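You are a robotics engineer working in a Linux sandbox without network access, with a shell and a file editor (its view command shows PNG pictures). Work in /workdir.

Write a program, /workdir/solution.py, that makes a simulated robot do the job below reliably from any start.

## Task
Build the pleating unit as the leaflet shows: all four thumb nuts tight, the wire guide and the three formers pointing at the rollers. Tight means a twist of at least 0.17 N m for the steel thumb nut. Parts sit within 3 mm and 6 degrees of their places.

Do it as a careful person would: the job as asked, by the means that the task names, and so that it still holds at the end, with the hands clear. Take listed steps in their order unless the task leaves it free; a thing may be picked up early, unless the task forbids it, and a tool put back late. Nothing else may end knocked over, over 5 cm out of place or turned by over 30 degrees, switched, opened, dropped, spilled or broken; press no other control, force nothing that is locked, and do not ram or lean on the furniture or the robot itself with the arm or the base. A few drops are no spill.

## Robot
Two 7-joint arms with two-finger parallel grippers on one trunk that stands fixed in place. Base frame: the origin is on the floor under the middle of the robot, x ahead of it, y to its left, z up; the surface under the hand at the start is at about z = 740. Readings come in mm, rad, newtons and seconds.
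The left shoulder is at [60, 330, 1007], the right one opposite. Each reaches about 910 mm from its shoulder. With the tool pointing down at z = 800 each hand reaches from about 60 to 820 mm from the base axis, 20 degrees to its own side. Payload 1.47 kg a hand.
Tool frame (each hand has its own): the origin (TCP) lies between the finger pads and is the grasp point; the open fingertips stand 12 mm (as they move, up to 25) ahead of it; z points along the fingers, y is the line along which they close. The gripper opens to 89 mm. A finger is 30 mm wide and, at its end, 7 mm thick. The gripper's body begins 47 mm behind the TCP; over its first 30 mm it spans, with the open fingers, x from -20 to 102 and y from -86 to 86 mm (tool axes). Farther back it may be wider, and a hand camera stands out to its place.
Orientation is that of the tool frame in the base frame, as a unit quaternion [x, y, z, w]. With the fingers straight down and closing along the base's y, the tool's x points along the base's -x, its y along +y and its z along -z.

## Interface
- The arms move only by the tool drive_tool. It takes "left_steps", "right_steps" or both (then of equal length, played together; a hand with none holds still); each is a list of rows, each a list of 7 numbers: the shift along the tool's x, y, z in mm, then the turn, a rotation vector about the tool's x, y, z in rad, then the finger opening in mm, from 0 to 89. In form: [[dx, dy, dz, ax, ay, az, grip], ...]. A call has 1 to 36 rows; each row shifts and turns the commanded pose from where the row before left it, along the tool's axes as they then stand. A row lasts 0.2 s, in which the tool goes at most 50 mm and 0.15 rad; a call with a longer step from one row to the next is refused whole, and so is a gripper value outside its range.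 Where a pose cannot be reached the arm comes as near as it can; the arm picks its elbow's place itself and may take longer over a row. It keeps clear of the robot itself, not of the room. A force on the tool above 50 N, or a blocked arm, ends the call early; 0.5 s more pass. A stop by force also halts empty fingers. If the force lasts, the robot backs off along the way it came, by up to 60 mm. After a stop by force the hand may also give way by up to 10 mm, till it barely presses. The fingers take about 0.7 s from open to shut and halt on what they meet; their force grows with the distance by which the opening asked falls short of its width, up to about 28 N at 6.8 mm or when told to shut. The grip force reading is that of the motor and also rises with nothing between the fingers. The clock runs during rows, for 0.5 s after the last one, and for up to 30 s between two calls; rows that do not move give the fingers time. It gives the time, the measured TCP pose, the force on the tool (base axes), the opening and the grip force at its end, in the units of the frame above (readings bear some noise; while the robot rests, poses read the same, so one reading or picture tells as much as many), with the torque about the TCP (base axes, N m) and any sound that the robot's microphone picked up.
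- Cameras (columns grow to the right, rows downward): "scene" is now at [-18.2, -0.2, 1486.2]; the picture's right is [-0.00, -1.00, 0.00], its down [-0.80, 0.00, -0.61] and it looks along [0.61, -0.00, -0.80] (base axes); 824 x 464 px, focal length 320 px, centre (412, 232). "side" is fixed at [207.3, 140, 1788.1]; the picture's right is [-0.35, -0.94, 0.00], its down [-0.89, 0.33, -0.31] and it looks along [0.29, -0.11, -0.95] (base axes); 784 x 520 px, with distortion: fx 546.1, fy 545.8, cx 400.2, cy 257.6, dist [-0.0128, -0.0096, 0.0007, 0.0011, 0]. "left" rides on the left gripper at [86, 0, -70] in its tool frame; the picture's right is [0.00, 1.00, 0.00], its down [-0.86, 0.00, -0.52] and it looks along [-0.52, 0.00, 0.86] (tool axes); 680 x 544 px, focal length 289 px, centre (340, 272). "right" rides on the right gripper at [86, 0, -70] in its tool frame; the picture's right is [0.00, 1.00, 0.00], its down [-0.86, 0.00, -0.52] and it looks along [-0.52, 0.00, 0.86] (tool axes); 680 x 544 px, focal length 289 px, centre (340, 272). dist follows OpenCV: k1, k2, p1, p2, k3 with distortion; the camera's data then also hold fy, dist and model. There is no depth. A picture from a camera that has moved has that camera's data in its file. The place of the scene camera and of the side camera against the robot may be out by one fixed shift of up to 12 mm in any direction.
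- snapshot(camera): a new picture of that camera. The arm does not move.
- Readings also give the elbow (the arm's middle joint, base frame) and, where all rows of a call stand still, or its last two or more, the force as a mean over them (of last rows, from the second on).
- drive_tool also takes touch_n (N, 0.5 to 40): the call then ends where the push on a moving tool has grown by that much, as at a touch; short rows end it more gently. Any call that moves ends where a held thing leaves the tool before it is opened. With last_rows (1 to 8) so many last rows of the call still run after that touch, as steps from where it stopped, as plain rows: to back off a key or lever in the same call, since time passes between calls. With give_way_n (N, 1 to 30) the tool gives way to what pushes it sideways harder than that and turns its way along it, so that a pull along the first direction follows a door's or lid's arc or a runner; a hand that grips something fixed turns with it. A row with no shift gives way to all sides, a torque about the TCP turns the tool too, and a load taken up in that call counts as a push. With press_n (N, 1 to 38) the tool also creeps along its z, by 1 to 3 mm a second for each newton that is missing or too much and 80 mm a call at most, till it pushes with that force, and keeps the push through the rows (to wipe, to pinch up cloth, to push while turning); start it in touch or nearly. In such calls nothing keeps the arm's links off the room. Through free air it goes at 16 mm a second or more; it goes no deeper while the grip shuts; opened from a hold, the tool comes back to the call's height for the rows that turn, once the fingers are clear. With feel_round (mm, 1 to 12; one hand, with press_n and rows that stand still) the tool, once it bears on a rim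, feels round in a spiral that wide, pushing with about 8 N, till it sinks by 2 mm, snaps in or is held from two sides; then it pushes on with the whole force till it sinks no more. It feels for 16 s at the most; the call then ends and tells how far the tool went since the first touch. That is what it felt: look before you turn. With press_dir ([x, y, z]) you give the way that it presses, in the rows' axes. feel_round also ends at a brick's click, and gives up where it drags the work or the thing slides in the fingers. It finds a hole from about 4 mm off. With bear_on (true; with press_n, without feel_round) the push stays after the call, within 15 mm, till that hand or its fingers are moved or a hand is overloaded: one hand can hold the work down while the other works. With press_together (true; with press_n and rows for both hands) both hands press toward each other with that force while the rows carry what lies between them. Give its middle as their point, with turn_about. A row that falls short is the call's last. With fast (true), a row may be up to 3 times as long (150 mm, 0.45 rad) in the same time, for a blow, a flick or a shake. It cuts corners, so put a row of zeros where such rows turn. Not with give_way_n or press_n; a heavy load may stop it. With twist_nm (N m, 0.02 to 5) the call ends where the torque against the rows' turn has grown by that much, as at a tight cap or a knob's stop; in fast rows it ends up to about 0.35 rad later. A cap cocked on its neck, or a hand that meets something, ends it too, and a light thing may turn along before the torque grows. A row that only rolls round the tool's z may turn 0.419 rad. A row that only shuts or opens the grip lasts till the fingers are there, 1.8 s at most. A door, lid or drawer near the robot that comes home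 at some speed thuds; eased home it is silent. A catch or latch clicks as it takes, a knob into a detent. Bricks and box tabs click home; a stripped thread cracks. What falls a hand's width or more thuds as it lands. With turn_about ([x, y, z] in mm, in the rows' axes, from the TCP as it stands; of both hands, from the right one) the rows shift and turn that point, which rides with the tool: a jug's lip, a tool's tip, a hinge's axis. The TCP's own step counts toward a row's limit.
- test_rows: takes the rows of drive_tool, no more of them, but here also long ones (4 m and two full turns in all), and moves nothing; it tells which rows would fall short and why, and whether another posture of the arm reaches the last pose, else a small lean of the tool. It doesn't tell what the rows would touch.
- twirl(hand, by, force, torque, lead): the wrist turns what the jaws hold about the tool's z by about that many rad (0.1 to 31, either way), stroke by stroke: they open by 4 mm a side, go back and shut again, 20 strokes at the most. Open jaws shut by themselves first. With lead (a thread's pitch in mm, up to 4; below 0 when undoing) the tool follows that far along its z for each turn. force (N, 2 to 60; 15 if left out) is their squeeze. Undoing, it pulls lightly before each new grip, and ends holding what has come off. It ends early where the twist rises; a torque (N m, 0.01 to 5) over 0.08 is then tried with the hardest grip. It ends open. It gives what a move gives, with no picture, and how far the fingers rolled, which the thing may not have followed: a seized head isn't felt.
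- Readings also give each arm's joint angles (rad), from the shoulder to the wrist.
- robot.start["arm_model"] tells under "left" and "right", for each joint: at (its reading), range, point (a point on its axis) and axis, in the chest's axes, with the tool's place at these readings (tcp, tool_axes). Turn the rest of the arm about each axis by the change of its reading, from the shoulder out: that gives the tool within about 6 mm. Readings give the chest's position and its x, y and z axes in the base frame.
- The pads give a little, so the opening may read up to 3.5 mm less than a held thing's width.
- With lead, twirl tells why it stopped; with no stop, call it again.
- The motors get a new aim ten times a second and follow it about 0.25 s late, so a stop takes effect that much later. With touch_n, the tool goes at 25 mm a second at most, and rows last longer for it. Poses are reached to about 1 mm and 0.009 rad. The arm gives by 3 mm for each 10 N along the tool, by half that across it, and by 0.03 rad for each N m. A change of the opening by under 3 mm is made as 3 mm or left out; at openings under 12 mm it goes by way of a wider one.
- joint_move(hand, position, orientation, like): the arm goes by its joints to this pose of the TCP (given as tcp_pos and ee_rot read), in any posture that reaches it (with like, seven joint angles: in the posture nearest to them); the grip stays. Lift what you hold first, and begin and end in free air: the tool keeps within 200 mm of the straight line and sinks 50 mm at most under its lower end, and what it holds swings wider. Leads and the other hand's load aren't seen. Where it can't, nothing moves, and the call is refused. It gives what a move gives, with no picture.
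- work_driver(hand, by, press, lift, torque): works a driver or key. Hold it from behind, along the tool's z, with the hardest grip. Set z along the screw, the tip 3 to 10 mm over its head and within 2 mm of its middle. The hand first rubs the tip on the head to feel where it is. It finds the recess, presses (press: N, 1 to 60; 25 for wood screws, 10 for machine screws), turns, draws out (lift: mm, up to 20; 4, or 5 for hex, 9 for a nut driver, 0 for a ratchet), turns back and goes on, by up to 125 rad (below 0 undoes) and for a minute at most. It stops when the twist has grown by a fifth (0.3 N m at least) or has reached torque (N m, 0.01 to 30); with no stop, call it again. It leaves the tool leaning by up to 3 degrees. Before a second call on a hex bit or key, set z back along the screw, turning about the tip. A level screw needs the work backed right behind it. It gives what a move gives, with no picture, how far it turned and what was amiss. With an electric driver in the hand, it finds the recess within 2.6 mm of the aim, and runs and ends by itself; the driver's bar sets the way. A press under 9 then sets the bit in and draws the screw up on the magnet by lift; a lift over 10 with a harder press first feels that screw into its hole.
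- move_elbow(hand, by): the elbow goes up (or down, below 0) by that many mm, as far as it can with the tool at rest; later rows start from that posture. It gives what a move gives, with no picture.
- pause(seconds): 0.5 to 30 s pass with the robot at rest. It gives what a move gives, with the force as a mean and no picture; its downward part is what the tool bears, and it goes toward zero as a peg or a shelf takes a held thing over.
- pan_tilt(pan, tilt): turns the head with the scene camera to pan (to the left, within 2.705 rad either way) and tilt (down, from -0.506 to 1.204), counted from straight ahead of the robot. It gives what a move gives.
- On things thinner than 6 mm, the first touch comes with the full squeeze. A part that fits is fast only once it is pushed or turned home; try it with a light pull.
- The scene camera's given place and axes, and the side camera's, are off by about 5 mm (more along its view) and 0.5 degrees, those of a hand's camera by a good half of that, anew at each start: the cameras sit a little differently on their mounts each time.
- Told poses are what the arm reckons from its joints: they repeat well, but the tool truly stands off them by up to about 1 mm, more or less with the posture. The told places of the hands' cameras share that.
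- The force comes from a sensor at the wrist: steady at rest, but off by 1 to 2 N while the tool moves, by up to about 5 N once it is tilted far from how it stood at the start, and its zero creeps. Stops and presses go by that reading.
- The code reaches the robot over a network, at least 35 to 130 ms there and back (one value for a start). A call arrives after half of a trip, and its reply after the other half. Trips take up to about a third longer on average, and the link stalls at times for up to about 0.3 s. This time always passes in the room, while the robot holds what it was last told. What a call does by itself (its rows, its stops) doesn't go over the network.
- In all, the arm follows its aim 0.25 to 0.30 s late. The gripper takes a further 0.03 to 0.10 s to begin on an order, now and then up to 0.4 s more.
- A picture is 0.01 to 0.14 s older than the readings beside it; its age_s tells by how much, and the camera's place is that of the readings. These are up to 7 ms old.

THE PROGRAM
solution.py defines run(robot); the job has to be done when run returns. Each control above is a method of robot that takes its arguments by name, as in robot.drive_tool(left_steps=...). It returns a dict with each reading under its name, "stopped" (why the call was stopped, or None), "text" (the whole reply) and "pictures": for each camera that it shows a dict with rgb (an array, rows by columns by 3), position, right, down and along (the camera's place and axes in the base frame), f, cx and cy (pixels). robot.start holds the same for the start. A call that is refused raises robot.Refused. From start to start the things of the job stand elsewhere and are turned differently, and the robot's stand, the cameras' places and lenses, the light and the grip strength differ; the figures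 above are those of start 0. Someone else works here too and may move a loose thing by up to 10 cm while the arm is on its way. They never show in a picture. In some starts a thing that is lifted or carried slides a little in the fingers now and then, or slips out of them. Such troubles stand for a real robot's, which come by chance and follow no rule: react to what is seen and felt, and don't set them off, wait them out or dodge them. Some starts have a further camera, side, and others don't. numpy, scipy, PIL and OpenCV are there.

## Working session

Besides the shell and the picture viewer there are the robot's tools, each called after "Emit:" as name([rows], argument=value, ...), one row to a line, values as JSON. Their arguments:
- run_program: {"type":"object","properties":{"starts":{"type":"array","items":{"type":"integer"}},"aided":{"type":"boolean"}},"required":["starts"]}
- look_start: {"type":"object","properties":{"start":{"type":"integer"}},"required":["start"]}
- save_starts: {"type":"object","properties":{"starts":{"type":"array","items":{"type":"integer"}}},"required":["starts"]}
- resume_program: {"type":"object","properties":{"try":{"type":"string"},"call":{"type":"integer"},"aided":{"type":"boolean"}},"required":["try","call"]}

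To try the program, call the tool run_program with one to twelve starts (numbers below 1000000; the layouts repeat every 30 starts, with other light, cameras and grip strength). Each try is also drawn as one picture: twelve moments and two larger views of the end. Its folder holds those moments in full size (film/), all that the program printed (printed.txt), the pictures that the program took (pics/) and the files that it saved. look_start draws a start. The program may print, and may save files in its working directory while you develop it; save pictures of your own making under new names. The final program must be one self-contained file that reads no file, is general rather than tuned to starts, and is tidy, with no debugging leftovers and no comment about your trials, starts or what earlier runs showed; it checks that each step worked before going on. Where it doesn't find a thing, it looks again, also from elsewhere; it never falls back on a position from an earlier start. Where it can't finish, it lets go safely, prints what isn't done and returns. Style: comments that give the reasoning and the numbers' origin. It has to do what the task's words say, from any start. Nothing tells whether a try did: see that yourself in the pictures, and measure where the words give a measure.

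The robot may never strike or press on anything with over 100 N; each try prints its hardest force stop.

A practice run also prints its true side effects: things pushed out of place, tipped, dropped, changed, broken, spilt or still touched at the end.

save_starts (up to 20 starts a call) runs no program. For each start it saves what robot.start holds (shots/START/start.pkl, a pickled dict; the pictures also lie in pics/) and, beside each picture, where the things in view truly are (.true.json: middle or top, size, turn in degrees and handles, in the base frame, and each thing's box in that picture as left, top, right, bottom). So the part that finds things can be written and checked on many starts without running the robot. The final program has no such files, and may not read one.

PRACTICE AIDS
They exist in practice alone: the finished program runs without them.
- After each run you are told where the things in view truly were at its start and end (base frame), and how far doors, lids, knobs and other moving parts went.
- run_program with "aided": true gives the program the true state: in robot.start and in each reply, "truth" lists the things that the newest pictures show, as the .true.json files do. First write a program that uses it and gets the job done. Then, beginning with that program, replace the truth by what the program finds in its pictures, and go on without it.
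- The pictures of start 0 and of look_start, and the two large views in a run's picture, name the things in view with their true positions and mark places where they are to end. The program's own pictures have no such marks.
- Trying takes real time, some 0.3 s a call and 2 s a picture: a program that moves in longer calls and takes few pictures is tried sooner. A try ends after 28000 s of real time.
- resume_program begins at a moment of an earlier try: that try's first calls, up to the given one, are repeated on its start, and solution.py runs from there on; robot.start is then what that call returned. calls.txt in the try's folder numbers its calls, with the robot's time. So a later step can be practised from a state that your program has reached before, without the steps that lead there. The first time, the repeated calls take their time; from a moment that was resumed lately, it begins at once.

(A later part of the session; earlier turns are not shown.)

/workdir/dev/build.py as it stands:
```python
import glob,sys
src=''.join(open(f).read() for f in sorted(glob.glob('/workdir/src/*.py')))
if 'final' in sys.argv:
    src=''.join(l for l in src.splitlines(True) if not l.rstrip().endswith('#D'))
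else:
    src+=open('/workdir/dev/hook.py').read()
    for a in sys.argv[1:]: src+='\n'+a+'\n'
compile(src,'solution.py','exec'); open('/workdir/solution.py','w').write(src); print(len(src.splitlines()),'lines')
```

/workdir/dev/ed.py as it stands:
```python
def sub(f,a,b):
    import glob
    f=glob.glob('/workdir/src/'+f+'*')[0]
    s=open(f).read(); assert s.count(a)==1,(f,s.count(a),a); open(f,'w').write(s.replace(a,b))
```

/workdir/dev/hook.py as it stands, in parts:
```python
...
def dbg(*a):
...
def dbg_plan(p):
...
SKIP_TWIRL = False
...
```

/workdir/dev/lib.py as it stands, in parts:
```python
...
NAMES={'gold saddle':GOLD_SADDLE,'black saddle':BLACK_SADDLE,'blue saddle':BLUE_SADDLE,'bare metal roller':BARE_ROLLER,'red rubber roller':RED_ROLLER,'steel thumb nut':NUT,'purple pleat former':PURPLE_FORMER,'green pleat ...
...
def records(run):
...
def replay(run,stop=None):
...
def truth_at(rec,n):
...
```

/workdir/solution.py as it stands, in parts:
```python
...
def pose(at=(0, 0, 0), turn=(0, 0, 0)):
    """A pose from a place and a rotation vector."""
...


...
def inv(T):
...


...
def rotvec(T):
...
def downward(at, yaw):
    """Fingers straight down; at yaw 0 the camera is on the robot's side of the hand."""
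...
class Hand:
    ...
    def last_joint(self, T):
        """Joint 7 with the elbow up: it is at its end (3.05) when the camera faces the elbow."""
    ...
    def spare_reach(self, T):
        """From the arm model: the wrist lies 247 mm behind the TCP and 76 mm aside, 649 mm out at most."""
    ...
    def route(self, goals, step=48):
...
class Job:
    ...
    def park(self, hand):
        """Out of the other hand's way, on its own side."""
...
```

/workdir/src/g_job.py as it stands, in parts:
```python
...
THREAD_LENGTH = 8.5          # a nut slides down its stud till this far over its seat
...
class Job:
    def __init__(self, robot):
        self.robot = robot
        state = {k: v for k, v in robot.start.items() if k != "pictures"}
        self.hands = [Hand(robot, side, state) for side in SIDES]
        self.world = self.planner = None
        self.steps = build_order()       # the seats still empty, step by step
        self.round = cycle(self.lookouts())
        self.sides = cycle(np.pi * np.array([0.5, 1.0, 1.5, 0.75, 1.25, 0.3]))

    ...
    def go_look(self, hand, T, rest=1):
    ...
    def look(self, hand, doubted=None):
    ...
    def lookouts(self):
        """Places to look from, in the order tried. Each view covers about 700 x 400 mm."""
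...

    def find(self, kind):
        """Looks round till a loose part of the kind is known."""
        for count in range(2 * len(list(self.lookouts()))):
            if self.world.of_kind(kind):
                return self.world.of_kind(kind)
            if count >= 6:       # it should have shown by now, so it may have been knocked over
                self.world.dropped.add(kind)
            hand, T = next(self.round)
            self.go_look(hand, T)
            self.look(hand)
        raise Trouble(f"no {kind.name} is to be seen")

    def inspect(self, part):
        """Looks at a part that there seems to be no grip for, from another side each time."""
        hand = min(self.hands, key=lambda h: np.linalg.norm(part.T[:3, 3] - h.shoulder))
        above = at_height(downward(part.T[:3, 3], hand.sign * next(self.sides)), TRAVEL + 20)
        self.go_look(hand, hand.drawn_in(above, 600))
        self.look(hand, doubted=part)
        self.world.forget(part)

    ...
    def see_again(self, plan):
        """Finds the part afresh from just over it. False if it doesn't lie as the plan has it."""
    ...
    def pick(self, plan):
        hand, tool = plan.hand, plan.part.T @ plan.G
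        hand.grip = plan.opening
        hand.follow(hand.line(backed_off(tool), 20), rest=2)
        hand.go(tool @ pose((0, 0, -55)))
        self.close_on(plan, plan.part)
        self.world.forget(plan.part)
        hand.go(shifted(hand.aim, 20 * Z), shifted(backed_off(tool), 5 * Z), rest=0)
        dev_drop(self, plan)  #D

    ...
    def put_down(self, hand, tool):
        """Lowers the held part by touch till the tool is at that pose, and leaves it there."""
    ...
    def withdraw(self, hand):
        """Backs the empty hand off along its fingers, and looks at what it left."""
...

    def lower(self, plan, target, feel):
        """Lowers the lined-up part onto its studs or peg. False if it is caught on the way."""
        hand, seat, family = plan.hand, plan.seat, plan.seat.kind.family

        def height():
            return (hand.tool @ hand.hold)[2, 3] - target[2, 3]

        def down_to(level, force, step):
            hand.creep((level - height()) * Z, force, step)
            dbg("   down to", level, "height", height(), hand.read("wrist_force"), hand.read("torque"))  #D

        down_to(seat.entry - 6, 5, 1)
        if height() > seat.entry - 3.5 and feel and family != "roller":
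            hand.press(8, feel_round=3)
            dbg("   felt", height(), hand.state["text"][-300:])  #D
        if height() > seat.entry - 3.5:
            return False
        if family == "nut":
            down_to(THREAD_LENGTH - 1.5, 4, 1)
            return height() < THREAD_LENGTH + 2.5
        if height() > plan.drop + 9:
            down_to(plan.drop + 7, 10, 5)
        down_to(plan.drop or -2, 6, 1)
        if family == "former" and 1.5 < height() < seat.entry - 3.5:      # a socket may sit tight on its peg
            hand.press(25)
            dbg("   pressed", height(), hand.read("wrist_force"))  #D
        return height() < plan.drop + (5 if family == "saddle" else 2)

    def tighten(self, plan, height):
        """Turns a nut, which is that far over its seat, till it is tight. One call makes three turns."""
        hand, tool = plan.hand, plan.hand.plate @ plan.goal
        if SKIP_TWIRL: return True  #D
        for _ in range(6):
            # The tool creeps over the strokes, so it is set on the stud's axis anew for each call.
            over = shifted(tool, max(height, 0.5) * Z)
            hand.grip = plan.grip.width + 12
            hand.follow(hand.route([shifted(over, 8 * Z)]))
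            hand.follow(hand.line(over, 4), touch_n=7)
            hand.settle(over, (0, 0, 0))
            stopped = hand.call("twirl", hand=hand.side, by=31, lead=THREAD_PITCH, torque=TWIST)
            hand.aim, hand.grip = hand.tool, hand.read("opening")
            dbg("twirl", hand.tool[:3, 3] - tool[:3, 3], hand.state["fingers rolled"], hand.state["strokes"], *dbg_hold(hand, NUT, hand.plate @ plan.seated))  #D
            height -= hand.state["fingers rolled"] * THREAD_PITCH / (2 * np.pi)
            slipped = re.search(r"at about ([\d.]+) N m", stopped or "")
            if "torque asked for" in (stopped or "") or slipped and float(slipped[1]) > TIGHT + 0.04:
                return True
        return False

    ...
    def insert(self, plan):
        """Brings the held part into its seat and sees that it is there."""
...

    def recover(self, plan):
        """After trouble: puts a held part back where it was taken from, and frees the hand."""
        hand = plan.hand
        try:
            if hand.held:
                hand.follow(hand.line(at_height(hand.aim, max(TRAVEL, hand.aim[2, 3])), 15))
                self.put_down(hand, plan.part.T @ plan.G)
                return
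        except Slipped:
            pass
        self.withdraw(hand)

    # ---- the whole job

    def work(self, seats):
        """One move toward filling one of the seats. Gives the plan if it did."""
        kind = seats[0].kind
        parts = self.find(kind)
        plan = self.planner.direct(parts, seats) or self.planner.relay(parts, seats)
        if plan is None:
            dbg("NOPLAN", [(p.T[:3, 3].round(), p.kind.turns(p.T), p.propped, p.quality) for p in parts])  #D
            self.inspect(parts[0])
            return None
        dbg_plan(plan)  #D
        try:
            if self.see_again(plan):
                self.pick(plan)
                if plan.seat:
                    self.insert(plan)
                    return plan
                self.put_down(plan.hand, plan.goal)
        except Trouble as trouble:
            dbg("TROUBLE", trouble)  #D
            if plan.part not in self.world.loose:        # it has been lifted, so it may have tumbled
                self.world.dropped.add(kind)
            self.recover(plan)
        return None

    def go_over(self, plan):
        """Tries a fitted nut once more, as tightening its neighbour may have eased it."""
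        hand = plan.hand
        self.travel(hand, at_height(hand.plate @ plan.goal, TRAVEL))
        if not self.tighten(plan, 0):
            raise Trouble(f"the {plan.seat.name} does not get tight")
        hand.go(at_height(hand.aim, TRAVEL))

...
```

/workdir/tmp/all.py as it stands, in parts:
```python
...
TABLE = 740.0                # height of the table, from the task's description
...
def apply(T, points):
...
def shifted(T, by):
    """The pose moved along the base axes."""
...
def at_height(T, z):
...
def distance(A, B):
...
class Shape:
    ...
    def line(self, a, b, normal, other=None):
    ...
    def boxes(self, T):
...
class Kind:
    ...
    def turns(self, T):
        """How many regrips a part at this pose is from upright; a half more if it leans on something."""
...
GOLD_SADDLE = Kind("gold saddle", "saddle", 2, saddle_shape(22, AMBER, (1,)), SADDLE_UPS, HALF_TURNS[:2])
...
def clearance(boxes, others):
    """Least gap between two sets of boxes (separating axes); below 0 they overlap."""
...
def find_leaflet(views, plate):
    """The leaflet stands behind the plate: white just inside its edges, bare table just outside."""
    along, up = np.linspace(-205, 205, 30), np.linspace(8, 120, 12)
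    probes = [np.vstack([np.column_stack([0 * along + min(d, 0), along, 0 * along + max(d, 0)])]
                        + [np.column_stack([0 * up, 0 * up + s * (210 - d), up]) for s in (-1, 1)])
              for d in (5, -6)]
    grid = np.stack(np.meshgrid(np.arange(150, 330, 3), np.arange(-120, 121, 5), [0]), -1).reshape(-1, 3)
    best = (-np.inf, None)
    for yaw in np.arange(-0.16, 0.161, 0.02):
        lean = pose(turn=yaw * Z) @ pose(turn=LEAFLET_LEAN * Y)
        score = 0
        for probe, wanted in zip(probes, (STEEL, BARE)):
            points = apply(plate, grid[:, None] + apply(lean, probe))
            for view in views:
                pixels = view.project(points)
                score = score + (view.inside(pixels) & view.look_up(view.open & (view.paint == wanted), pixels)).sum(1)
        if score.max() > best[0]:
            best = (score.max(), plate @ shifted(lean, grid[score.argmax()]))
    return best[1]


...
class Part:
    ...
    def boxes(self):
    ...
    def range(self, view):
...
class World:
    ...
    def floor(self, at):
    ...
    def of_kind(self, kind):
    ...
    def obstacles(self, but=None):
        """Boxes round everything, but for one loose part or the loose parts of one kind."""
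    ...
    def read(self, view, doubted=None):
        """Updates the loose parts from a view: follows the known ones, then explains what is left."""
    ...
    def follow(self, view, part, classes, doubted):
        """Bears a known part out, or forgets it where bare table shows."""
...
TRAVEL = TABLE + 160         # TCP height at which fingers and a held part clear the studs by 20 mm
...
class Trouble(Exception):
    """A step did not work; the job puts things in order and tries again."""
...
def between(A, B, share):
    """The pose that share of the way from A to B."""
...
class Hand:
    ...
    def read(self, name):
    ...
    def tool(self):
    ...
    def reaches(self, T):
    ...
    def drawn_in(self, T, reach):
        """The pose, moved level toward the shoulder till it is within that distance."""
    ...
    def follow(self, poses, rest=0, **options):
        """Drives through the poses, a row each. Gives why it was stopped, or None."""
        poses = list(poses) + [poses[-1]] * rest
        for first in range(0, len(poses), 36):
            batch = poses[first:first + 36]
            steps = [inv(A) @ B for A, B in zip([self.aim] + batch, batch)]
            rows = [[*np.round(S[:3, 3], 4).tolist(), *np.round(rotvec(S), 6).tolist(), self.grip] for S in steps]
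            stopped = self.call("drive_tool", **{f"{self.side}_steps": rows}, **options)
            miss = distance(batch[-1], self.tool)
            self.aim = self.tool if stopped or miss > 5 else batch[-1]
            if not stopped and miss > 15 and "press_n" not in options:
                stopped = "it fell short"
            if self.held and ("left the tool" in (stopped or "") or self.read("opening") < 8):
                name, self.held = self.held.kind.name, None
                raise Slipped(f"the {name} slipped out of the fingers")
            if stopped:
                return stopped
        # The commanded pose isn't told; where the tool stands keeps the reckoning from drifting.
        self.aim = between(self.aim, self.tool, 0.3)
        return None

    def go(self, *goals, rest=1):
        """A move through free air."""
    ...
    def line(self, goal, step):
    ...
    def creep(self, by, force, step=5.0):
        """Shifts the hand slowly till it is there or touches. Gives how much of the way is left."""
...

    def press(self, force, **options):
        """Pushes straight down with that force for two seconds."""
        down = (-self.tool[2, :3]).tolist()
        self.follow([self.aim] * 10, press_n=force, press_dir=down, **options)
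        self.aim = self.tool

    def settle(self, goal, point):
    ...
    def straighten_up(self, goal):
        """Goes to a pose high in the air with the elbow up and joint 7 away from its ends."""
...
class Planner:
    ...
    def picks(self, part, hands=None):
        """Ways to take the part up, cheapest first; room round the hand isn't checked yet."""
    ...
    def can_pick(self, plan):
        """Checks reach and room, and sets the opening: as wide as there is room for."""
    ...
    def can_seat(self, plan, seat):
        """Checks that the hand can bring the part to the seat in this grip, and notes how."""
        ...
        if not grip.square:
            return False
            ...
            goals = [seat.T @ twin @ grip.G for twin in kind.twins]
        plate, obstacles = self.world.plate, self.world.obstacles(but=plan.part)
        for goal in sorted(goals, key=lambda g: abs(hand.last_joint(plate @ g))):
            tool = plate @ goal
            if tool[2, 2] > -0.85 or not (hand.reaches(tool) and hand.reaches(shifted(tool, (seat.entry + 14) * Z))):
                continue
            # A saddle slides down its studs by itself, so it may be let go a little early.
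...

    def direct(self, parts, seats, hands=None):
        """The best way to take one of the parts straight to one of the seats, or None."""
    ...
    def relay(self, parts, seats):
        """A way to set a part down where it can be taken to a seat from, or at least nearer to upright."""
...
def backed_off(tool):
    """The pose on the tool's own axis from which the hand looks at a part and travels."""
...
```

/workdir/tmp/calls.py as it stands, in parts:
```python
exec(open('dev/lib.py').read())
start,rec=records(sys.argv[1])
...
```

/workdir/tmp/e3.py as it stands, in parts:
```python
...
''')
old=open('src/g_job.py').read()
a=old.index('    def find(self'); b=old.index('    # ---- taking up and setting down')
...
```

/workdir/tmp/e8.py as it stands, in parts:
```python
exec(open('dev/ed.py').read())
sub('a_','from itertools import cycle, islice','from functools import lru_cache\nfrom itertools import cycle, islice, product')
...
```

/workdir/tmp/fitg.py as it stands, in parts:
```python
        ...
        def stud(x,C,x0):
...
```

View /workdir/tmp/a.png

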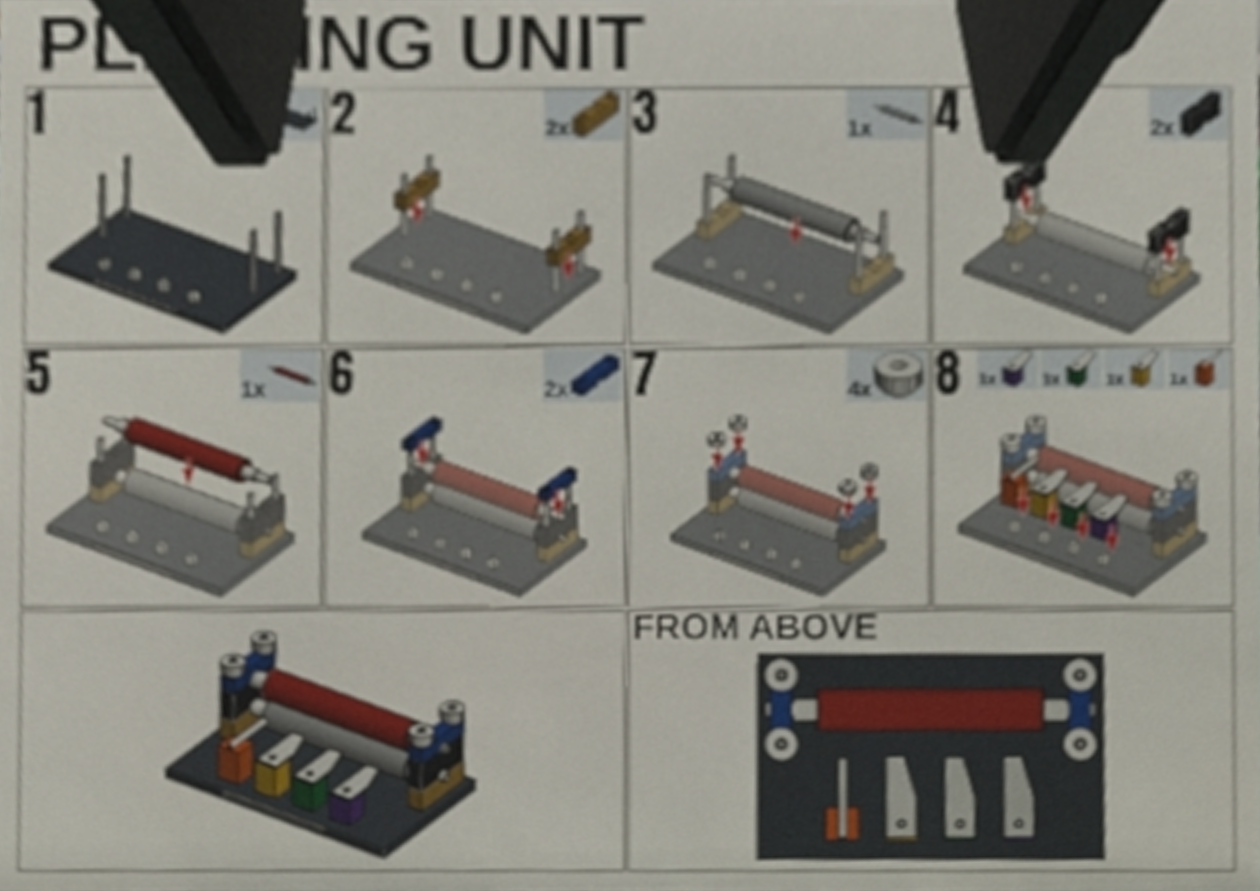

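```bash
cd /workdir && cat > tmp/e9.py <<'E'
exec(open('dev/ed.py').read())
sub('d_','np.arange(-120, 121, 5)','np.arange(-140, 141, 5)')
sub('d_','np.arange(-0.16, 0.161, 0.02)','np.arange(-0.2, 0.201, 0.02)')
# commanded pose in contact
sub('e_','''            miss = distance(batch[-1], self.tool)
            self.aim = self.tool if stopped or miss > 5 else batch[-1]
            if not stopped and miss > 15 and "press_n" not in options:
                stopped = "it fell short"
''','''            miss = distance(batch[-1], self.tool)
            if not stopped and miss > 15 and "press_n" not in options:
                stopped = "it fell short"
            # The commanded pose isn't told. A stop resets it; in free air it is where the tool stands.
            self.aim = self.tool if stopped or miss > 5 and not options else batch[-1]
''')
sub('e_','''        # The commanded pose isn't told; where the tool stands keeps the reckoning from drifting.
        self.aim = between(self.aim, self.tool, 0.3)
''','''        if not options:
            self.aim = between(self.aim, self.tool, 0.3)
''')
sub('e_','''    def press(self, force, **options):
        """Pushes straight down with that force for two seconds."""
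        down = (-self.tool[2, :3]).tolist()
        self.follow([self.aim] * 10, press_n=force, press_dir=down, **options)
        self.aim = self.tool
''','''    def feel_round(self):
        """Pushes down lightly and searches in a small spiral till the held part sinks."""
        self.follow([self.aim] * 10, press_n=8, press_dir=(-self.tool[2, :3]).tolist(), feel_round=3)
        self.creep(-3 * Z, 0.5, step=0.5)        # a stop by touch takes the push off again
        self.aim = self.tool
''')
s=open('src/g_job.py').read()
a=s.index('    def lower(self'); b=s.index('    def tighten(self')
s=s[:a]+'''    def lower(self, plan, target, feel):
        """Lowers the lined-up part onto its studs or peg. False if it is caught on the way."""
        hand, seat, family = plan.hand, plan.seat, plan.seat.kind.family
        end = THREAD_LENGTH if family == "nut" else plan.drop

        def height():
            return (hand.tool @ hand.hold)[2, 3] - target[2, 3]

        def down():
            # Slowly past the top of the stud or peg, briskly along it, slowly onto the seat.
            for level, force, step in ((seat.entry - 6, 5, 1), (end + 7, 10, 5), (end if plan.drop else end - 2, 6, 1)):
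                if height() > level + 0.5:
                    hand.creep((level - height()) * Z, force, step)
                    dbg("   down to", level, "height", height(), hand.read("wrist_force"), hand.read("torque"))  #D
                if height() > max(level, end) + (5 if family == "saddle" and level <= end else 2.5):
                    return False
            return True

        if down():
            return True
        if not feel or family == "roller":
            return False
        hand.feel_round()
        dbg("   felt", height(), hand.state["text"][-300:])  #D
        return down()

'''+s[b:]
a=s.index('    def find(self'); b=s.index('    def inspect(self')
s=s[:a]+'''    def find(self, kind, wanted):
        """Looks round till that many loose parts of the kind are known; after ten looks, one will do."""
        for count in range(2 * len(list(self.lookouts()))):
            if len(self.world.of_kind(kind)) >= (wanted if count < 10 else 1):
                return self.world.of_kind(kind)
            if count >= 6:       # it should have shown by now, so it may have been knocked over
                self.world.dropped.add(kind)
            hand, T = next(self.round)
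            self.go_look(hand, T)
            self.look(hand)
        raise Trouble(f"no {kind.name} is to be seen")

'''+s[b:]
a=s.index('    def recover(self'); b=s.index('    def go_over(self')
s=s[:a]+'''    def recover(self, plan):
        """After trouble: puts a held part back where it was taken from, and frees the hand."""
        hand = plan.hand
        for _ in range(3):
            try:
                if hand.held:
                    hand.follow(hand.line(at_height(hand.aim, max(TRAVEL, hand.aim[2, 3])), 15))
                    self.put_down(hand, plan.part.T @ plan.G)
                else:
                    self.withdraw(hand)
                return
            except Slipped:
                pass
            except Trouble:      # the arm may have worked itself into an awkward posture
                hand.straighten_up(at_height(hand.drawn_in(hand.aim, 520), TRAVEL + 80))
        raise Trouble(f"the {hand.side} hand could not be freed")

    # ---- the whole job

    def choose(self, seats):
        """The next move: a part to a seat, or to a better place on the table. None if there is no grip."""
        kind = seats[0].kind
        parts = self.find(kind, len(seats))
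        fallen = [p for p in parts if self.world.floor(p.T[:3, 3]) > TABLE]      # on the plate, it is in the way
        for group in filter(None, (fallen, parts)):
            plan = self.planner.direct(group, seats) or self.planner.relay(group, seats)
            if plan:
                return plan
        dbg("NOPLAN", [(p.T[:3, 3].round(), p.kind.turns(p.T), p.propped, p.quality) for p in parts])  #D
        self.stuck += 1
        if self.stuck % 3 == 0:  # looking again hasn't helped, so a neighbour has to make room
            others = [p for p in self.world.loose if p.kind is not kind and distance(p.T, parts[0].T) < 130]
            for other in sorted(others, key=lambda p: distance(p.T, parts[0].T)):
                plan = self.planner.relay([other], [s for step in self.steps for s in step if s.kind is other.kind])
                if plan:
                    return plan
        self.inspect(parts[self.stuck % len(parts)])
        return None

    def work(self, seats):
        """One move toward filling one of the seats. Gives the plan if it did."""
        plan = self.choose(seats)
        if plan is None:
            return None
        dbg_plan(plan)  #D
        try:
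            if self.see_again(plan):
                self.pick(plan)
                if plan.seat:
                    self.insert(plan)
                    return plan
                self.put_down(plan.hand, plan.goal)
        except Trouble as trouble:
            dbg("TROUBLE", trouble)  #D
            if plan.part not in self.world.loose:        # it has been lifted, so it may have tumbled
                self.world.dropped.add(plan.part.kind)
            self.recover(plan)
        return None

'''+s[b:]
open('src/g_job.py','w').write(s)
sub('g_','''        self.round = cycle(self.lookouts())
''','''        self.stuck = 0                   # how often no grip was found
        self.round = cycle(self.lookouts())
''')
sub('g_','''        hand.go(shifted(hand.aim, 20 * Z), shifted(backed_off(tool), 5 * Z), rest=0)
''','''        # Straight up at first; on the plate all the way, since the part may have fallen over a stud.
        up, clear = at_height(hand.aim, TRAVEL), shifted(backed_off(tool), 5 * Z)
        if self.world.floor(plan.part.T[:3, 3]) > TABLE and hand.reaches(up):
            hand.go(up, rest=0)
        else:
            hand.go(shifted(hand.aim, 20 * Z), clear, rest=0)
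''')
sub('f_','''        plate, obstacles = self.world.plate, self.world.obstacles(but=plan.part)
        for goal in sorted''','''        plate, obstacles = self.world.plate, self.world.obstacles(but=plan.part)
        loose = [b for p in self.world.loose if p is not plan.part for b in p.boxes()]
        if clearance(kind.shape.boxes(plate @ seat.T), loose) < 0:
            return False
        for goal in sorted''')
E
python tmp/e9.py && python dev/build.py "SKIP_TWIRL=True" "DEV_DROP=0.4" && python tmp/k17.py 0 0 "[27,5]"
```

```text
1962 lines
27 go5 re6 th0 gr1 ye~6 12s/2
5 th0 pu~5 ye1 or~6 10s/2
```

```bash
cd /workdir && python - <<'E'
exec(open('dev/ed.py').read())
sub('g_','if height() > level + 0.5:','if height() > level + 1.5:')
E
python dev/build.py "SKIP_TWIRL=True" "DEV_DROP=0.4"
```

```text
1962 lines
```

Emit:
run_program(starts=[27,10,14,16], aided=true)

```text
start 27: the program ran to its end; ended at 1290 s after 701 calls; force stops 0; side effects: none; picture: runs/014_start27/film.png
truly, at the start (base frame, mm): gold saddle middle [780.0, 4.0, 751.0], turned -22.0 degrees; gold saddle middle [409.0, -220.0, 751.0], turned -55.0 degrees; bare metal roller middle [676.0, 386.0, 764.0], turned -121.0 degrees; black saddle middle [514.0, 16.0, 756.0], turned 49.0 degrees; black saddle middle [668.0, -424.0, 756.0], turned 73.0 degrees; red rubber roller middle [846.0, 402.0, 756.0], turned 88.0 degrees; blue saddle middle [501.0, 281.0, 748.0], turned -136.0 degrees; blue saddle middle [525.0, -344.0, 748.0], turned 80.0 degrees; orange wire guide middle [740.0, -308.0, 761.0], turned 11.0 degrees; yellow pleat former middle [677.0, -134.0, 758.0], turned 94.0 degrees; green pleat former middle [746.0, -370.0, 756.0], turned 92.0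 degrees; purple pleat former middle [783.0, -92.0, 755.0], turned -111.0 degrees; steel thumb nut middle [564.0, -162.0, 747.0], turned -88.0 degrees; steel thumb nut middle [662.0, -217.0, 747.0], turned 19.0 degrees; steel thumb nut middle [583.0, -210.0, 747.0], turned 176.0 degrees; steel thumb nut middle [520.0, -259.0, 747.0], turned 41.0 degrees
truly, at the end (base frame, mm): gold saddle middle [688.0, -62.0, 765.0], turned -89.0 degrees; gold saddle middle [687.0, 162.0, 765.0], turned -89.0 degrees; bare metal roller middle [687.0, 50.0, 775.0], turned 90.0 degrees; black saddle middle [687.0, 163.0, 792.0], turned -90.0 degrees; black saddle middle [688.0, -62.0, 792.0], turned -90.0 degrees; red rubber roller middle [687.0, 50.0, 808.0], turned -90.0 degrees; blue saddle middle [687.0, 163.0, 816.0], turned -90.0 degrees; blue saddle middle [688.0, -62.0, 816.0], turned 91.0 degrees; orange wire guide middle [740.0, -308.0, 761.0], turned 11.0 degrees; yellow pleat former middle [417.0, 64.0, 758.0], turned 0.0 degrees; green pleat former middle [621.0, 28.0, 770.0], turned -90.0 degrees; purple pleat former middle [621.0, -15.0, 769.0], turned -90.0 degrees; steel thumb nut middle [713.0, 163.0, 839.0], turned -41.0 degrees; steel thumb nut middle [714.0, -61.0, 839.0], turned 10.0 degrees; steel thumb nut middle [662.0, -62.0, 839.0], turned 157.0 degrees; steel thumb nut middle [661.0, 162.0, 839.0], turned 104.0 degrees
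Not finished: the yellow former could not be fitted. Not fitted: yellow former, orange wire guide.
The left hand could not be taken clear: the left hand was stopped on its way: it fell short.

start 10: the program ran to its end; ended at 1463 s after 797 calls; force stops 0; side effects: none; picture: runs/014_start10/film.png
truly, at the start (base frame, mm): gold saddle middle [418.0, 25.0, 751.0], turned 34.0 degrees; gold saddle middle [519.0, -163.0, 751.0], turned -11.0 degrees; bare metal roller middle [481.0, 392.0, 756.0], turned -52.0 degrees; black saddle middle [365.0, 184.0, 756.0], turned -125.0 degrees; black saddle middle [438.0, -94.0, 756.0], turned -118.0 degrees; red rubber roller middle [687.0, 439.0, 764.0], turned -83.0 degrees; blue saddle middle [732.0, 262.0, 748.0], turned -33.0 degrees; blue saddle middle [391.0, -322.0, 748.0], turned 137.0 degrees; orange wire guide middle [694.0, -234.0, 761.0], turned -103.0 degrees; yellow pleat former middle [758.0, -5.0, 758.0], turned 159.0 degrees; green pleat former middle [780.0, -276.0, 756.0], turned -127.0 degrees; purple pleat former middle [735.0, -161.0, 755.0], turned 95.0 degrees; steel thumb nut middle [552.0, -81.0, 747.0], turned -70.0 degrees; steel thumb nut middle [615.0, -133.0, 747.0], turned 150.0 degrees; steel thumb nut middle [587.0, -247.0, 747.0], turned -74.0 degrees; steel thumb nut middle [641.0, -303.0, 747.0], turned -123.0 degrees
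truly, at the end (base frame, mm): gold saddle middle [638.0, 212.0, 765.0], turned 90.0 degrees; gold saddle middle [637.0, -12.0, 765.0], turned 90.0 degrees; bare metal roller middle [638.0, 101.0, 775.0], turned -90.0 degrees; black saddle middle [638.0, 212.0, 792.0], turned -90.0 degrees; black saddle middle [638.0, -12.0, 792.0], turned -90.0 degrees; red rubber roller middle [638.0, 101.0, 808.0], turned 90.0 degrees; blue saddle middle [637.0, 212.0, 816.0], turned -90.0 degrees; blue saddle middle [638.0, -11.0, 816.0], turned 90.0 degrees; orange wire guide middle [671.0, -220.0, 761.0], turned -82.0 degrees; yellow pleat former middle [758.0, -5.0, 758.0], turned 159.0 degrees; green pleat former middle [352.0, 60.0, 771.0], turned -120.0 degrees; purple pleat former middle [571.0, 35.0, 769.0], turned -90.0 degrees; steel thumb nut middle [612.0, 212.0, 839.0], turned -33.0 degrees; steel thumb nut middle [664.0, -12.0, 839.0], turned -161.0 degrees; steel thumb nut middle [664.0, 212.0, 839.0], turned -97.0 degrees; steel thumb nut middle [612.0, -12.0, 839.0], turned -136.0 degrees
Not finished: the green former could not be fitted. Not fitted: green former, yellow former, orange wire guide.

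start 14: the program ran to its end; ended at 475 s after 204 calls; force stops 0; side effects: none; picture: runs/014_start14/film.png
truly, at the start (base frame, mm): gold saddle middle [475.0, 306.0, 751.0], turned -42.0 degrees; gold saddle middle [751.0, -460.0, 751.0], turned -110.0 degrees; bare metal roller middle [667.0, 287.0, 764.0], turned -84.0 degrees; black saddle middle [565.0, 239.0, 756.0], turned -151.0 degrees; black saddle middle [802.0, -382.0, 756.0], turned 71.0 degrees; red rubber roller middle [735.0, 295.0, 764.0], turned -84.0 degrees; blue saddle middle [574.0, 320.0, 748.0], turned 51.0 degrees; blue saddle middle [489.0, -163.0, 748.0], turned -170.0 degrees; orange wire guide middle [613.0, -335.0, 761.0], turned -73.0 degrees; yellow pleat former middle [776.0, -176.0, 758.0], turned -53.0 degrees; green pleat former middle [879.0, -183.0, 756.0], turned 34.0 degrees; purple pleat former middle [683.0, -172.0, 755.0], turned -78.0 degrees; steel thumb nut middle [537.0, -81.0, 747.0], turned 69.0 degrees; steel thumb nut middle [543.0, -150.0, 747.0], turned -100.0 degrees; steel thumb nut middle [584.0, -284.0, 747.0], turned -85.0 degrees; steel thumb nut middle [626.0, -261.0, 747.0], turned -86.0 degrees
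truly, at the end (base frame, mm): gold saddle middle [493.0, 71.0, 751.0], turned -120.0 degrees; gold saddle middle [687.0, -112.0, 765.0], turned -90.0 degrees; bare metal roller middle [667.0, 287.0, 764.0], turned -84.0 degrees; black saddle middle [565.0, 239.0, 756.0], turned -151.0 degrees; black saddle middle [802.0, -382.0, 756.0], turned 71.0 degrees; red rubber roller middle [735.0, 295.0, 764.0], turned -84.0 degrees; blue saddle middle [574.0, 320.0, 748.0], turned 51.0 degrees; blue saddle middle [489.0, -163.0, 748.0], turned -170.0 degrees; orange wire guide middle [613.0, -335.0, 761.0], turned -73.0 degrees; yellow pleat former middle [776.0, -176.0, 758.0], turned -53.0 degrees; green pleat former middle [879.0, -183.0, 756.0], turned 34.0 degrees; purple pleat former middle [683.0, -172.0, 755.0], turned -78.0 degrees; steel thumb nut middle [537.0, -81.0, 747.0], turned 69.0 degrees; steel thumb nut middle [543.0, -150.0, 747.0], turned -100.0 degrees; steel thumb nut middle [584.0, -284.0, 747.0], turned -85.0 degrees; steel thumb nut middle [626.0, -261.0, 747.0], turned -86.0 degrees
Not finished: the left gold saddle could not be fitted. Not fitted: left gold saddle, bare roller, left black saddle, right black saddle, red roller, left blue saddle, right blue saddle, near left thumb nut, near right thumb nut, far left thumb nut, far right thumb nut, purple former, green former, yellow former, orange wire guide.

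start 16: the program ran to its end; ended at 759 s after 404 calls; force stops 0; side effects: none; picture: runs/014_start16/film.png
truly, at the start (base frame, mm): gold saddle middle [511.0, 119.0, 751.0], turned 133.0 degrees; gold saddle middle [411.0, -92.0, 751.0], turned -134.0 degrees; bare metal roller middle [674.0, 381.0, 764.0], turned -93.0 degrees; black saddle middle [505.0, 390.0, 756.0], turned 8.0 degrees; black saddle middle [782.0, -393.0, 756.0], turned -162.0 degrees; red rubber roller middle [742.0, 378.0, 764.0], turned -93.0 degrees; blue saddle middle [819.0, 331.0, 748.0], turned -126.0 degrees; blue saddle middle [787.0, -46.0, 748.0], turned -8.0 degrees; orange wire guide middle [643.0, -199.0, 761.0], turned -51.0 degrees; yellow pleat former middle [617.0, -135.0, 758.0], turned -78.0 degrees; green pleat former middle [816.0, -294.0, 756.0], turned 4.0 degrees; purple pleat former middle [753.0, -216.0, 755.0], turned -87.0 degrees; steel thumb nut middle [424.0, -25.0, 747.0], turned -168.0 degrees; steel thumb nut middle [508.0, -116.0, 747.0], turned 137.0 degrees; steel thumb nut middle [566.0, -259.0, 747.0], turned -70.0 degrees; steel thumb nut middle [567.0, -349.0, 747.0], turned -61.0 degrees
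truly, at the end (base frame, mm): gold saddle middle [688.0, -63.0, 765.0], turned 90.0 degrees; gold saddle middle [689.0, 162.0, 765.0], turned -90.0 degrees; bare metal roller middle [688.0, 50.0, 775.0], turned 90.0 degrees; black saddle middle [688.0, 163.0, 792.0], turned -90.0 degrees; black saddle middle [688.0, -62.0, 792.0], turned -90.0 degrees; red rubber roller middle [688.0, 51.0, 808.0], turned 90.0 degrees; blue saddle middle [493.0, 96.0, 776.0], turned 60.0 degrees; blue saddle middle [688.0, -62.0, 816.0], turned -90.0 degrees; orange wire guide middle [643.0, -199.0, 761.0], turned -51.0 degrees; yellow pleat former middle [617.0, -135.0, 758.0], turned -78.0 degrees; green pleat former middle [816.0, -294.0, 756.0], turned 4.0 degrees; purple pleat former middle [753.0, -216.0, 755.0], turned -87.0 degrees; steel thumb nut middle [424.0, -25.0, 747.0], turned -168.0 degrees; steel thumb nut middle [508.0, -116.0, 747.0], turned 137.0 degrees; steel thumb nut middle [566.0, -259.0, 747.0], turned -70.0 degrees; steel thumb nut middle [567.0, -349.0, 747.0], turned -61.0 degrees
Not finished: the left blue saddle could not be fitted. Not fitted: left blue saddle, near left thumb nut, near right thumb nut, far left thumb nut, far right thumb nut, purple former, green former, yellow former, orange wire guide.
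The right hand could not be taken clear: the right hand was stopped on its way: it fell short.
```

```bash
cd /workdir && cat > tmp/lg.sh <<'E'
# usage: lg.sh run from to [pattern]
awk -v a=$2 -v b=$3 '{n=substr($1,2)+0; if(n>=a&&n<=b)print}' runs/$1/log.txt | grep -E "${4:-PLAN|TROUB|STOP|SLIPPED|DEVDROP|REFUSED|felt|Error|Trace}" | sed -E 's/np.float64//g; s/array//g; s/ +/ /g; s/(\.[0-9]{2})[0-9]+/\1/g' | cut -c1-${5:-175}
E
chmod +x tmp/lg.sh; echo 14; tmp/lg.sh 014_start14 0 130; echo 16; tmp/lg.sh 014_start16 0 999 "DEVDROP|TROUB|STOP|NOPLAN" | head -30
```

```text
14
[28 t=56] PLAN gold saddle [ 750. -460. 751.] turns 0.0 q 0.89 right w 16.0 open 34.0 lean 0.0 G [ 0. 0. 23.1] cost 0.88 -> right gold saddle drop 8
[48 t=115] PLAN gold saddle [476. 307. 751.] turns 0.0 q 0.92 left w 16.0 open 34.0 lean 0.0 G [ 0. 0. 23.1] cost 0.98 -> left gold saddle drop 8
[57 t=137] STOP drive_tool stopped in row 4 (left hand): the held thing left the tool; the commanded pose is now the measured one
[57 t=137] TROUBLE the gold saddle slipped out of the fingers
[60 t=139] PLAN gold saddle [478. 301. 751.] turns 0.0 q 0.93 right w 16.0 open 34.0 lean 67.5 G [ 0. 41.18 17.06] cost 3.57 -> [493. 87. 817.] drop 0
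[77 t=208] PLAN gold saddle [493. 70. 776.] turns 1.0 q 0.95 left w 16.0 open 34.0 lean 67.5 G [ 0. 9.24 22.31] cost 3.77 -> [501. 65. 773.] drop 0
[94 t=246] PLAN gold saddle [493. 70. 751.] turns 2.0 q 0.94 right w 16.0 open 34.0 lean 67.5 G [ 0. 41.18 -17.06] cost 3.79 -> [493. 87. 817.] drop 0
[111 t=291] PLAN gold saddle [493. 71. 776.] turns 1.0 q 0.95 left w 16.0 open 34.0 lean 67.5 G [ 0. 9.24 22.31] cost 3.77 -> [501. 65. 773.] drop 0
[129 t=333] PLAN gold saddle [493. 71. 751.] turns 2.0 q 0.95 right w 16.0 open 34.0 lean 67.5 G [ 0. 41.18 -17.06] cost 3.8 -> [493. 87. 817.] drop 0
16
[55 t=126] TROUBLE the fingers did not close properly on the gold saddle
[105 t=216] DEVDROP [541.2 345.7 905.3] [([387.0, 342.0, 748.0], -104.0, 90), ([782.0, -393.0, 756.0], -162.0, 0)]
[105 t=216] TROUBLE dev drop
[195 t=385] DEVDROP [712.7 231.2 905.2] [([783.0, 407.0, 748.0], 68.0, 90), ([787.0, -46.0, 748.0], -8.0, 0)]
[195 t=385] TROUBLE dev drop
[225 t=438] DEVDROP [651. -41.1 905.1] [([783.0, 407.0, 748.0], 68.0, 90), ([631.0, -51.0, 762.0], 178.0, 90)]
[225 t=438] TROUBLE dev drop
[274 t=534] DEVDROP [513.4 79.6 904.5] [([783.0, 407.0, 748.0], 68.0, 90), ([517.0, 80.0, 748.0], 4.0, 0)]
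[274 t=534] TROUBLE dev drop
[341 t=663] DEVDROP [517.5 102.6 904.9] [([317.0, 269.0, 748.0], 160.0, 180), ([688.0, -62.0, 816.0], -90.0, 0)]
[341 t=663] TROUBLE dev drop
[364 t=720] TROUBLE the right hand was stopped on its way: it fell short
[368 t=724] TROUBLE the right hand was stopped on its way: it fell short
[372 t=727] TROUBLE the right hand was stopped on its way: it fell short
[376 t=730] TROUBLE the right hand was stopped on its way: it fell short
[380 t=734] TROUBLE the right hand was stopped on its way: it fell short
[384 t=738] TROUBLE the right hand was stopped on its way: it fell short
[388 t=741] TROUBLE the right hand was stopped on its way: it fell short
[392 t=745] TROUBLE the right hand was stopped on its way: it fell short
[396 t=748] TROUBLE the right hand was stopped on its way: it fell short
[400 t=752] TROUBLE the right hand was stopped on its way: it fell short
```

```bash
cd /workdir && cat > tmp/rp.py <<'E'
exec(open('dev/lib.py').read())
import io
def rp(run,stop,drop=0.4,skip=True,quiet=True):
    global DEV_DROP,SKIP_TWIRL,_LOG,_RNG
    DEV_DROP=drop; SKIP_TWIRL=skip; _RNG=None; _LOG=io.StringIO() if quiet else sys.stdout
    job,R=replay(run,stop); _LOG=sys.stdout
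    return job,R
def lst(job,R):
    tr=truth_at(R.rec,R.n)
    for p in job.world.loose:
        c=[t for t in R.truth.values() if NAMES[t['name']] is p.kind]; at=apply(p.T,(0,19,15)) if p.kind.family=='former' else p.T[:3,3]
        d=min([np.linalg.norm(t['centre']-at) for t in c]+[999])
        if d>6 or p.propped or p.kind.turns(p.T): print(p.kind.name,p.T[:3,3],'turns',p.kind.turns(p.T),'propped',p.propped,'q',round(p.quality,2),'d',round(d),'stamp',p.stamp,job.world.clock)
    print(len(job.world.loose),'loose')
E
cat > tmp/k18.py <<'E'
exec(open('tmp/rp.py').read())
job,R=rp('014_start14',61); lst(job,R)
W=job.world; P=job.planner; seats=job.steps[0]; parts=W.of_kind(GOLD_SADDLE)
pl=P.picks(parts[0])[:3]
for p in pl: print(p.hand.side,p.cost,P.can_pick(p),P.can_seat(p,seats[0]))
print(seats[0].name,W.rack[:3,3],[(p.kind.name,p.T[:3,3]) for p in W.loose if p.kind.family=='roller'])
E
python tmp/k18.py; tmp/lg.sh 014_start16 340 372 . 200; python - <<'E'
exec(open('dev/lib.py').read())
start,rec=records('014_start16')
for n in range(344,372):
    nm,k,r=rec[n-1]
    if nm!='snapshot' and ('right_steps' in k or k.get('hand')=='right'): print(n,nm,len(k.get('right_steps',[])),np.round(r['right_tcp_pos']),np.array(r['right_joint angles']),np.round(r['right_elbow']))
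E
```

```text
replay: end
orange wire guide [ 593.62 -341.41  740.  ] turns 0.0 propped False q 0.82 d 6 stamp 13 15
bare roller [677.56 215.09 756.  ] turns 0.0 propped False q 0.65 d 73 stamp 15 15
15 loose
left 0.13296238649986708 True False
left 0.18296238489993238 True False
left 0.33828499719714095 True False
left gold saddle [701.09 292.   740.  ] [('red roller', array([734.9, 295.2, 764. ])), ('bare roller', array([677.56, 215.09, 756.  ]))]
[341 t=663] DEVDROP [517.5 102.6 904.9] [([317.0, 269.0, 748.0], 160.0, 180), ([688.0, -62.0, 816.0], -90.0, 0)]
[341 t=663] TROUBLE dev drop
[344 t=665] PLAN blue saddle [319. 268. 748.] turns 2.0 q 0.85 right w 16.0 open 34.0 lean 67.5 G [ 0. 44.74 -18.53] cost 3.6 -> [508. 86. 821.] drop 0
[347 t=679] again [-1.88 0.73 0. ] 0.01 0.91 False True
[351 t=686] gripped blue saddle 16.0 16.0 [0.1 0.1 0.06] [0.2, 1.0, 0.9]
[352 t=686] fit 0.81 0.87
[352 t=686] hold [ 0.2 -0.1 0.09] [ 1.15 -2.97 -0.57] 0.81 | est-true [ 0.25 -0.36 0.01] yaw 161.0 tilt 180
[361 t=705] PLAN blue saddle [492. 96. 776.] turns 1.0 q 0.89 right w 16.0 open 34.0 lean 60.0 G [ 0. 22.08 24.24] cost 3.65 -> left blue saddle drop 0
[363 t=713] again [ 0.41 -0.45 0. ] 1.58 0.89 False True
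[363 t=713] PLAN blue saddle [493. 96. 776.] turns 1.0 q 0.89 right w 16.0 open 34.0 lean 60.0 G [ 0. 22.08 24.24] cost 3.84 -> left blue saddle drop 0
[364 t=720] TROUBLE the right hand was stopped on its way: it fell short
[367 t=722] PLAN blue saddle [493. 96. 776.] turns 1.0 q 0.89 right w 16.0 open 34.0 lean 60.0 G [ 0. 22.08 24.24] cost 3.83 -> left blue saddle drop 0
[368 t=724] TROUBLE the right hand was stopped on its way: it fell short
[371 t=725] PLAN blue saddle [493. 96. 776.] turns 1.0 q 0.89 right w 16.0 open 34.0 lean 60.0 G [ 0. 22.08 24.24] cost 3.83 -> left blue saddle drop 0
[372 t=727] TROUBLE the right hand was stopped on its way: it fell short
346 drive_tool 20 [255.  96. 824.] [ 1.55  0.78 -0.48  2.7  -0.15 -1.48  0.31] [  89.  -92. 1184.]
348 drive_tool 3 [255.  96. 824.] [ 1.55  0.78 -0.48  2.7  -0.16 -1.49  0.31] [  90.  -92. 1183.]
349 drive_tool 4 [284. 179. 788.] [ 1.51  0.93 -0.43  2.37 -0.12 -1.31  0.36] [  99.  -69. 1144.]
350 drive_tool 11 [302. 226. 767.] [ 1.47  1.02 -0.4   2.16 -0.11 -1.2   0.36] [ 109.  -58. 1119.]
351 drive_tool 1 [302. 226. 767.] [ 1.47  1.02 -0.4   2.16 -0.11 -1.2   0.36] [ 109.  -58. 1119.]
353 drive_tool 6 [255.  96. 830.] [ 1.55  0.75 -0.49  2.71 -0.17 -1.48  0.3 ] [  90.  -96. 1189.]
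354 drive_tool 32 [537.  70. 900.] [ 0.14  0.87  0.74  1.17 -0.18  1.4   1.28] [ 302. -261. 1166.]
355 drive_tool 3 [508.  86. 850.] [ 0.13  0.86  0.74  1.35 -0.18  1.22  1.3 ] [ 301. -262. 1168.]
356 drive_tool 5 [508.  86. 827.] [ 0.12  0.91  0.75  1.37 -0.22  1.19  1.31] [ 308. -263. 1158.]
357 drive_tool 7 [509.  86. 821.] [ 0.13  0.91  0.74  1.37 -0.22  1.18  1.31] [ 309. -262. 1155.]
358 drive_tool 1 [508.  86. 821.] [ 0.13  0.91  0.74  1.37 -0.22  1.18  1.31] [ 309. -262. 1155.]
359 drive_tool 4 [536.  70. 899.] [ 0.14  0.87  0.74  1.18 -0.18  1.4   1.28] [ 302. -261. 1166.]
360 drive_tool 1 [537.  70. 900.] [ 0.14  0.87  0.74  1.18 -0.18  1.4   1.28] [ 302. -261. 1166.]
362 drive_tool 30 [418. -39. 873.] [-0.67  0.54  0.98  2.8  -0.56 -0.75 -0.42] [ 225. -404. 1243.]
364 drive_tool 34 [364. 147. 873.] [ 1.18  1.21  0.47  0.87  1.81 -1.6  -1.06] [ 147.  -52. 1066.]
365 drive_tool 2 [364. 147. 873.] [ 1.18  1.21  0.47  0.88  1.81 -1.6  -1.05] [ 148.  -52. 1067.]
366 drive_tool 1 [364. 147. 873.] [ 1.18  1.21  0.47  0.88  1.81 -1.6  -1.05] [ 148.  -52. 1067.]
368 drive_tool 4 [364. 147. 873.] [ 1.18  1.21  0.47  0.88  1.81 -1.6  -1.05] [ 148.  -52. 1067.]
369 drive_tool 2 [364. 147. 873.] [ 1.18  1.21  0.47  0.88  1.81 -1.6  -1.05] [ 148.  -52. 1067.]
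370 drive_tool 1 [364. 147. 873.] [ 1.18  1.21  0.47  0.88  1.81 -1.6  -1.05] [ 148.  -52. 1067.]
```

```bash
cd /workdir && cat dev/build.py && cat > tmp/probe.py <<'E'

def run(robot):
    job = Job(robot)
    for h in job.hands: job.park(h)
    hand = job.hands[1]; rng = np.random.default_rng(int(abs(robot.start["right_tcp_pos"][0]) * 10)); out = []
    while len(out) < 450:
        lean = np.radians(rng.choice([-30, -22, 15, 30, 45, 60, 67.5, 67.5]))
        T = downward((rng.uniform(320, 880), rng.uniform(-480, 400), 770), rng.uniform(-np.pi, np.pi)) @ pose(turn=lean * Y)
        if hand.spare_reach(T) < 5 or abs(hand.last_joint(T)) > 2.8: continue
        B = backed_off(T)
        poses = hand.route([B]); poses = poses[::-max(1, len(poses) // 14)][::-1] + [between(B, T, 0.5), T]
        steps = [inv(A) @ C for A, C in zip([hand.aim] + poses, poses)]
        rows = [[*S[:3, 3].tolist(), *rotvec(S).tolist(), 50.0] for S in steps]
        try: r = robot.test_rows(right_steps=rows); r = {k: v for k, v in r.items() if k != "pictures"}
        except robot.Refused as e: r = {"text": "REFUSED " + str(e)}
        out.append((T, len(rows), r))
    pickle.dump(out, open("probe.pkl", "wb"))
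E
python dev/build.py && cat tmp/probe.py >> solution.py
```

```text
import glob,sys
src=''.join(open(f).read() for f in sorted(glob.glob('/workdir/src/*.py')))
if 'final' in sys.argv:
    src=''.join(l for l in src.splitlines(True) if not l.rstrip().endswith('#D'))
else:
    src+=open('/workdir/dev/hook.py').read()
    for a in sys.argv[1:]: src+='\n'+a+'\n'
compile(src,'solution.py','exec'); open('/workdir/solution.py','w').write(src); print(len(src.splitlines()),'lines')
1958 lines
```

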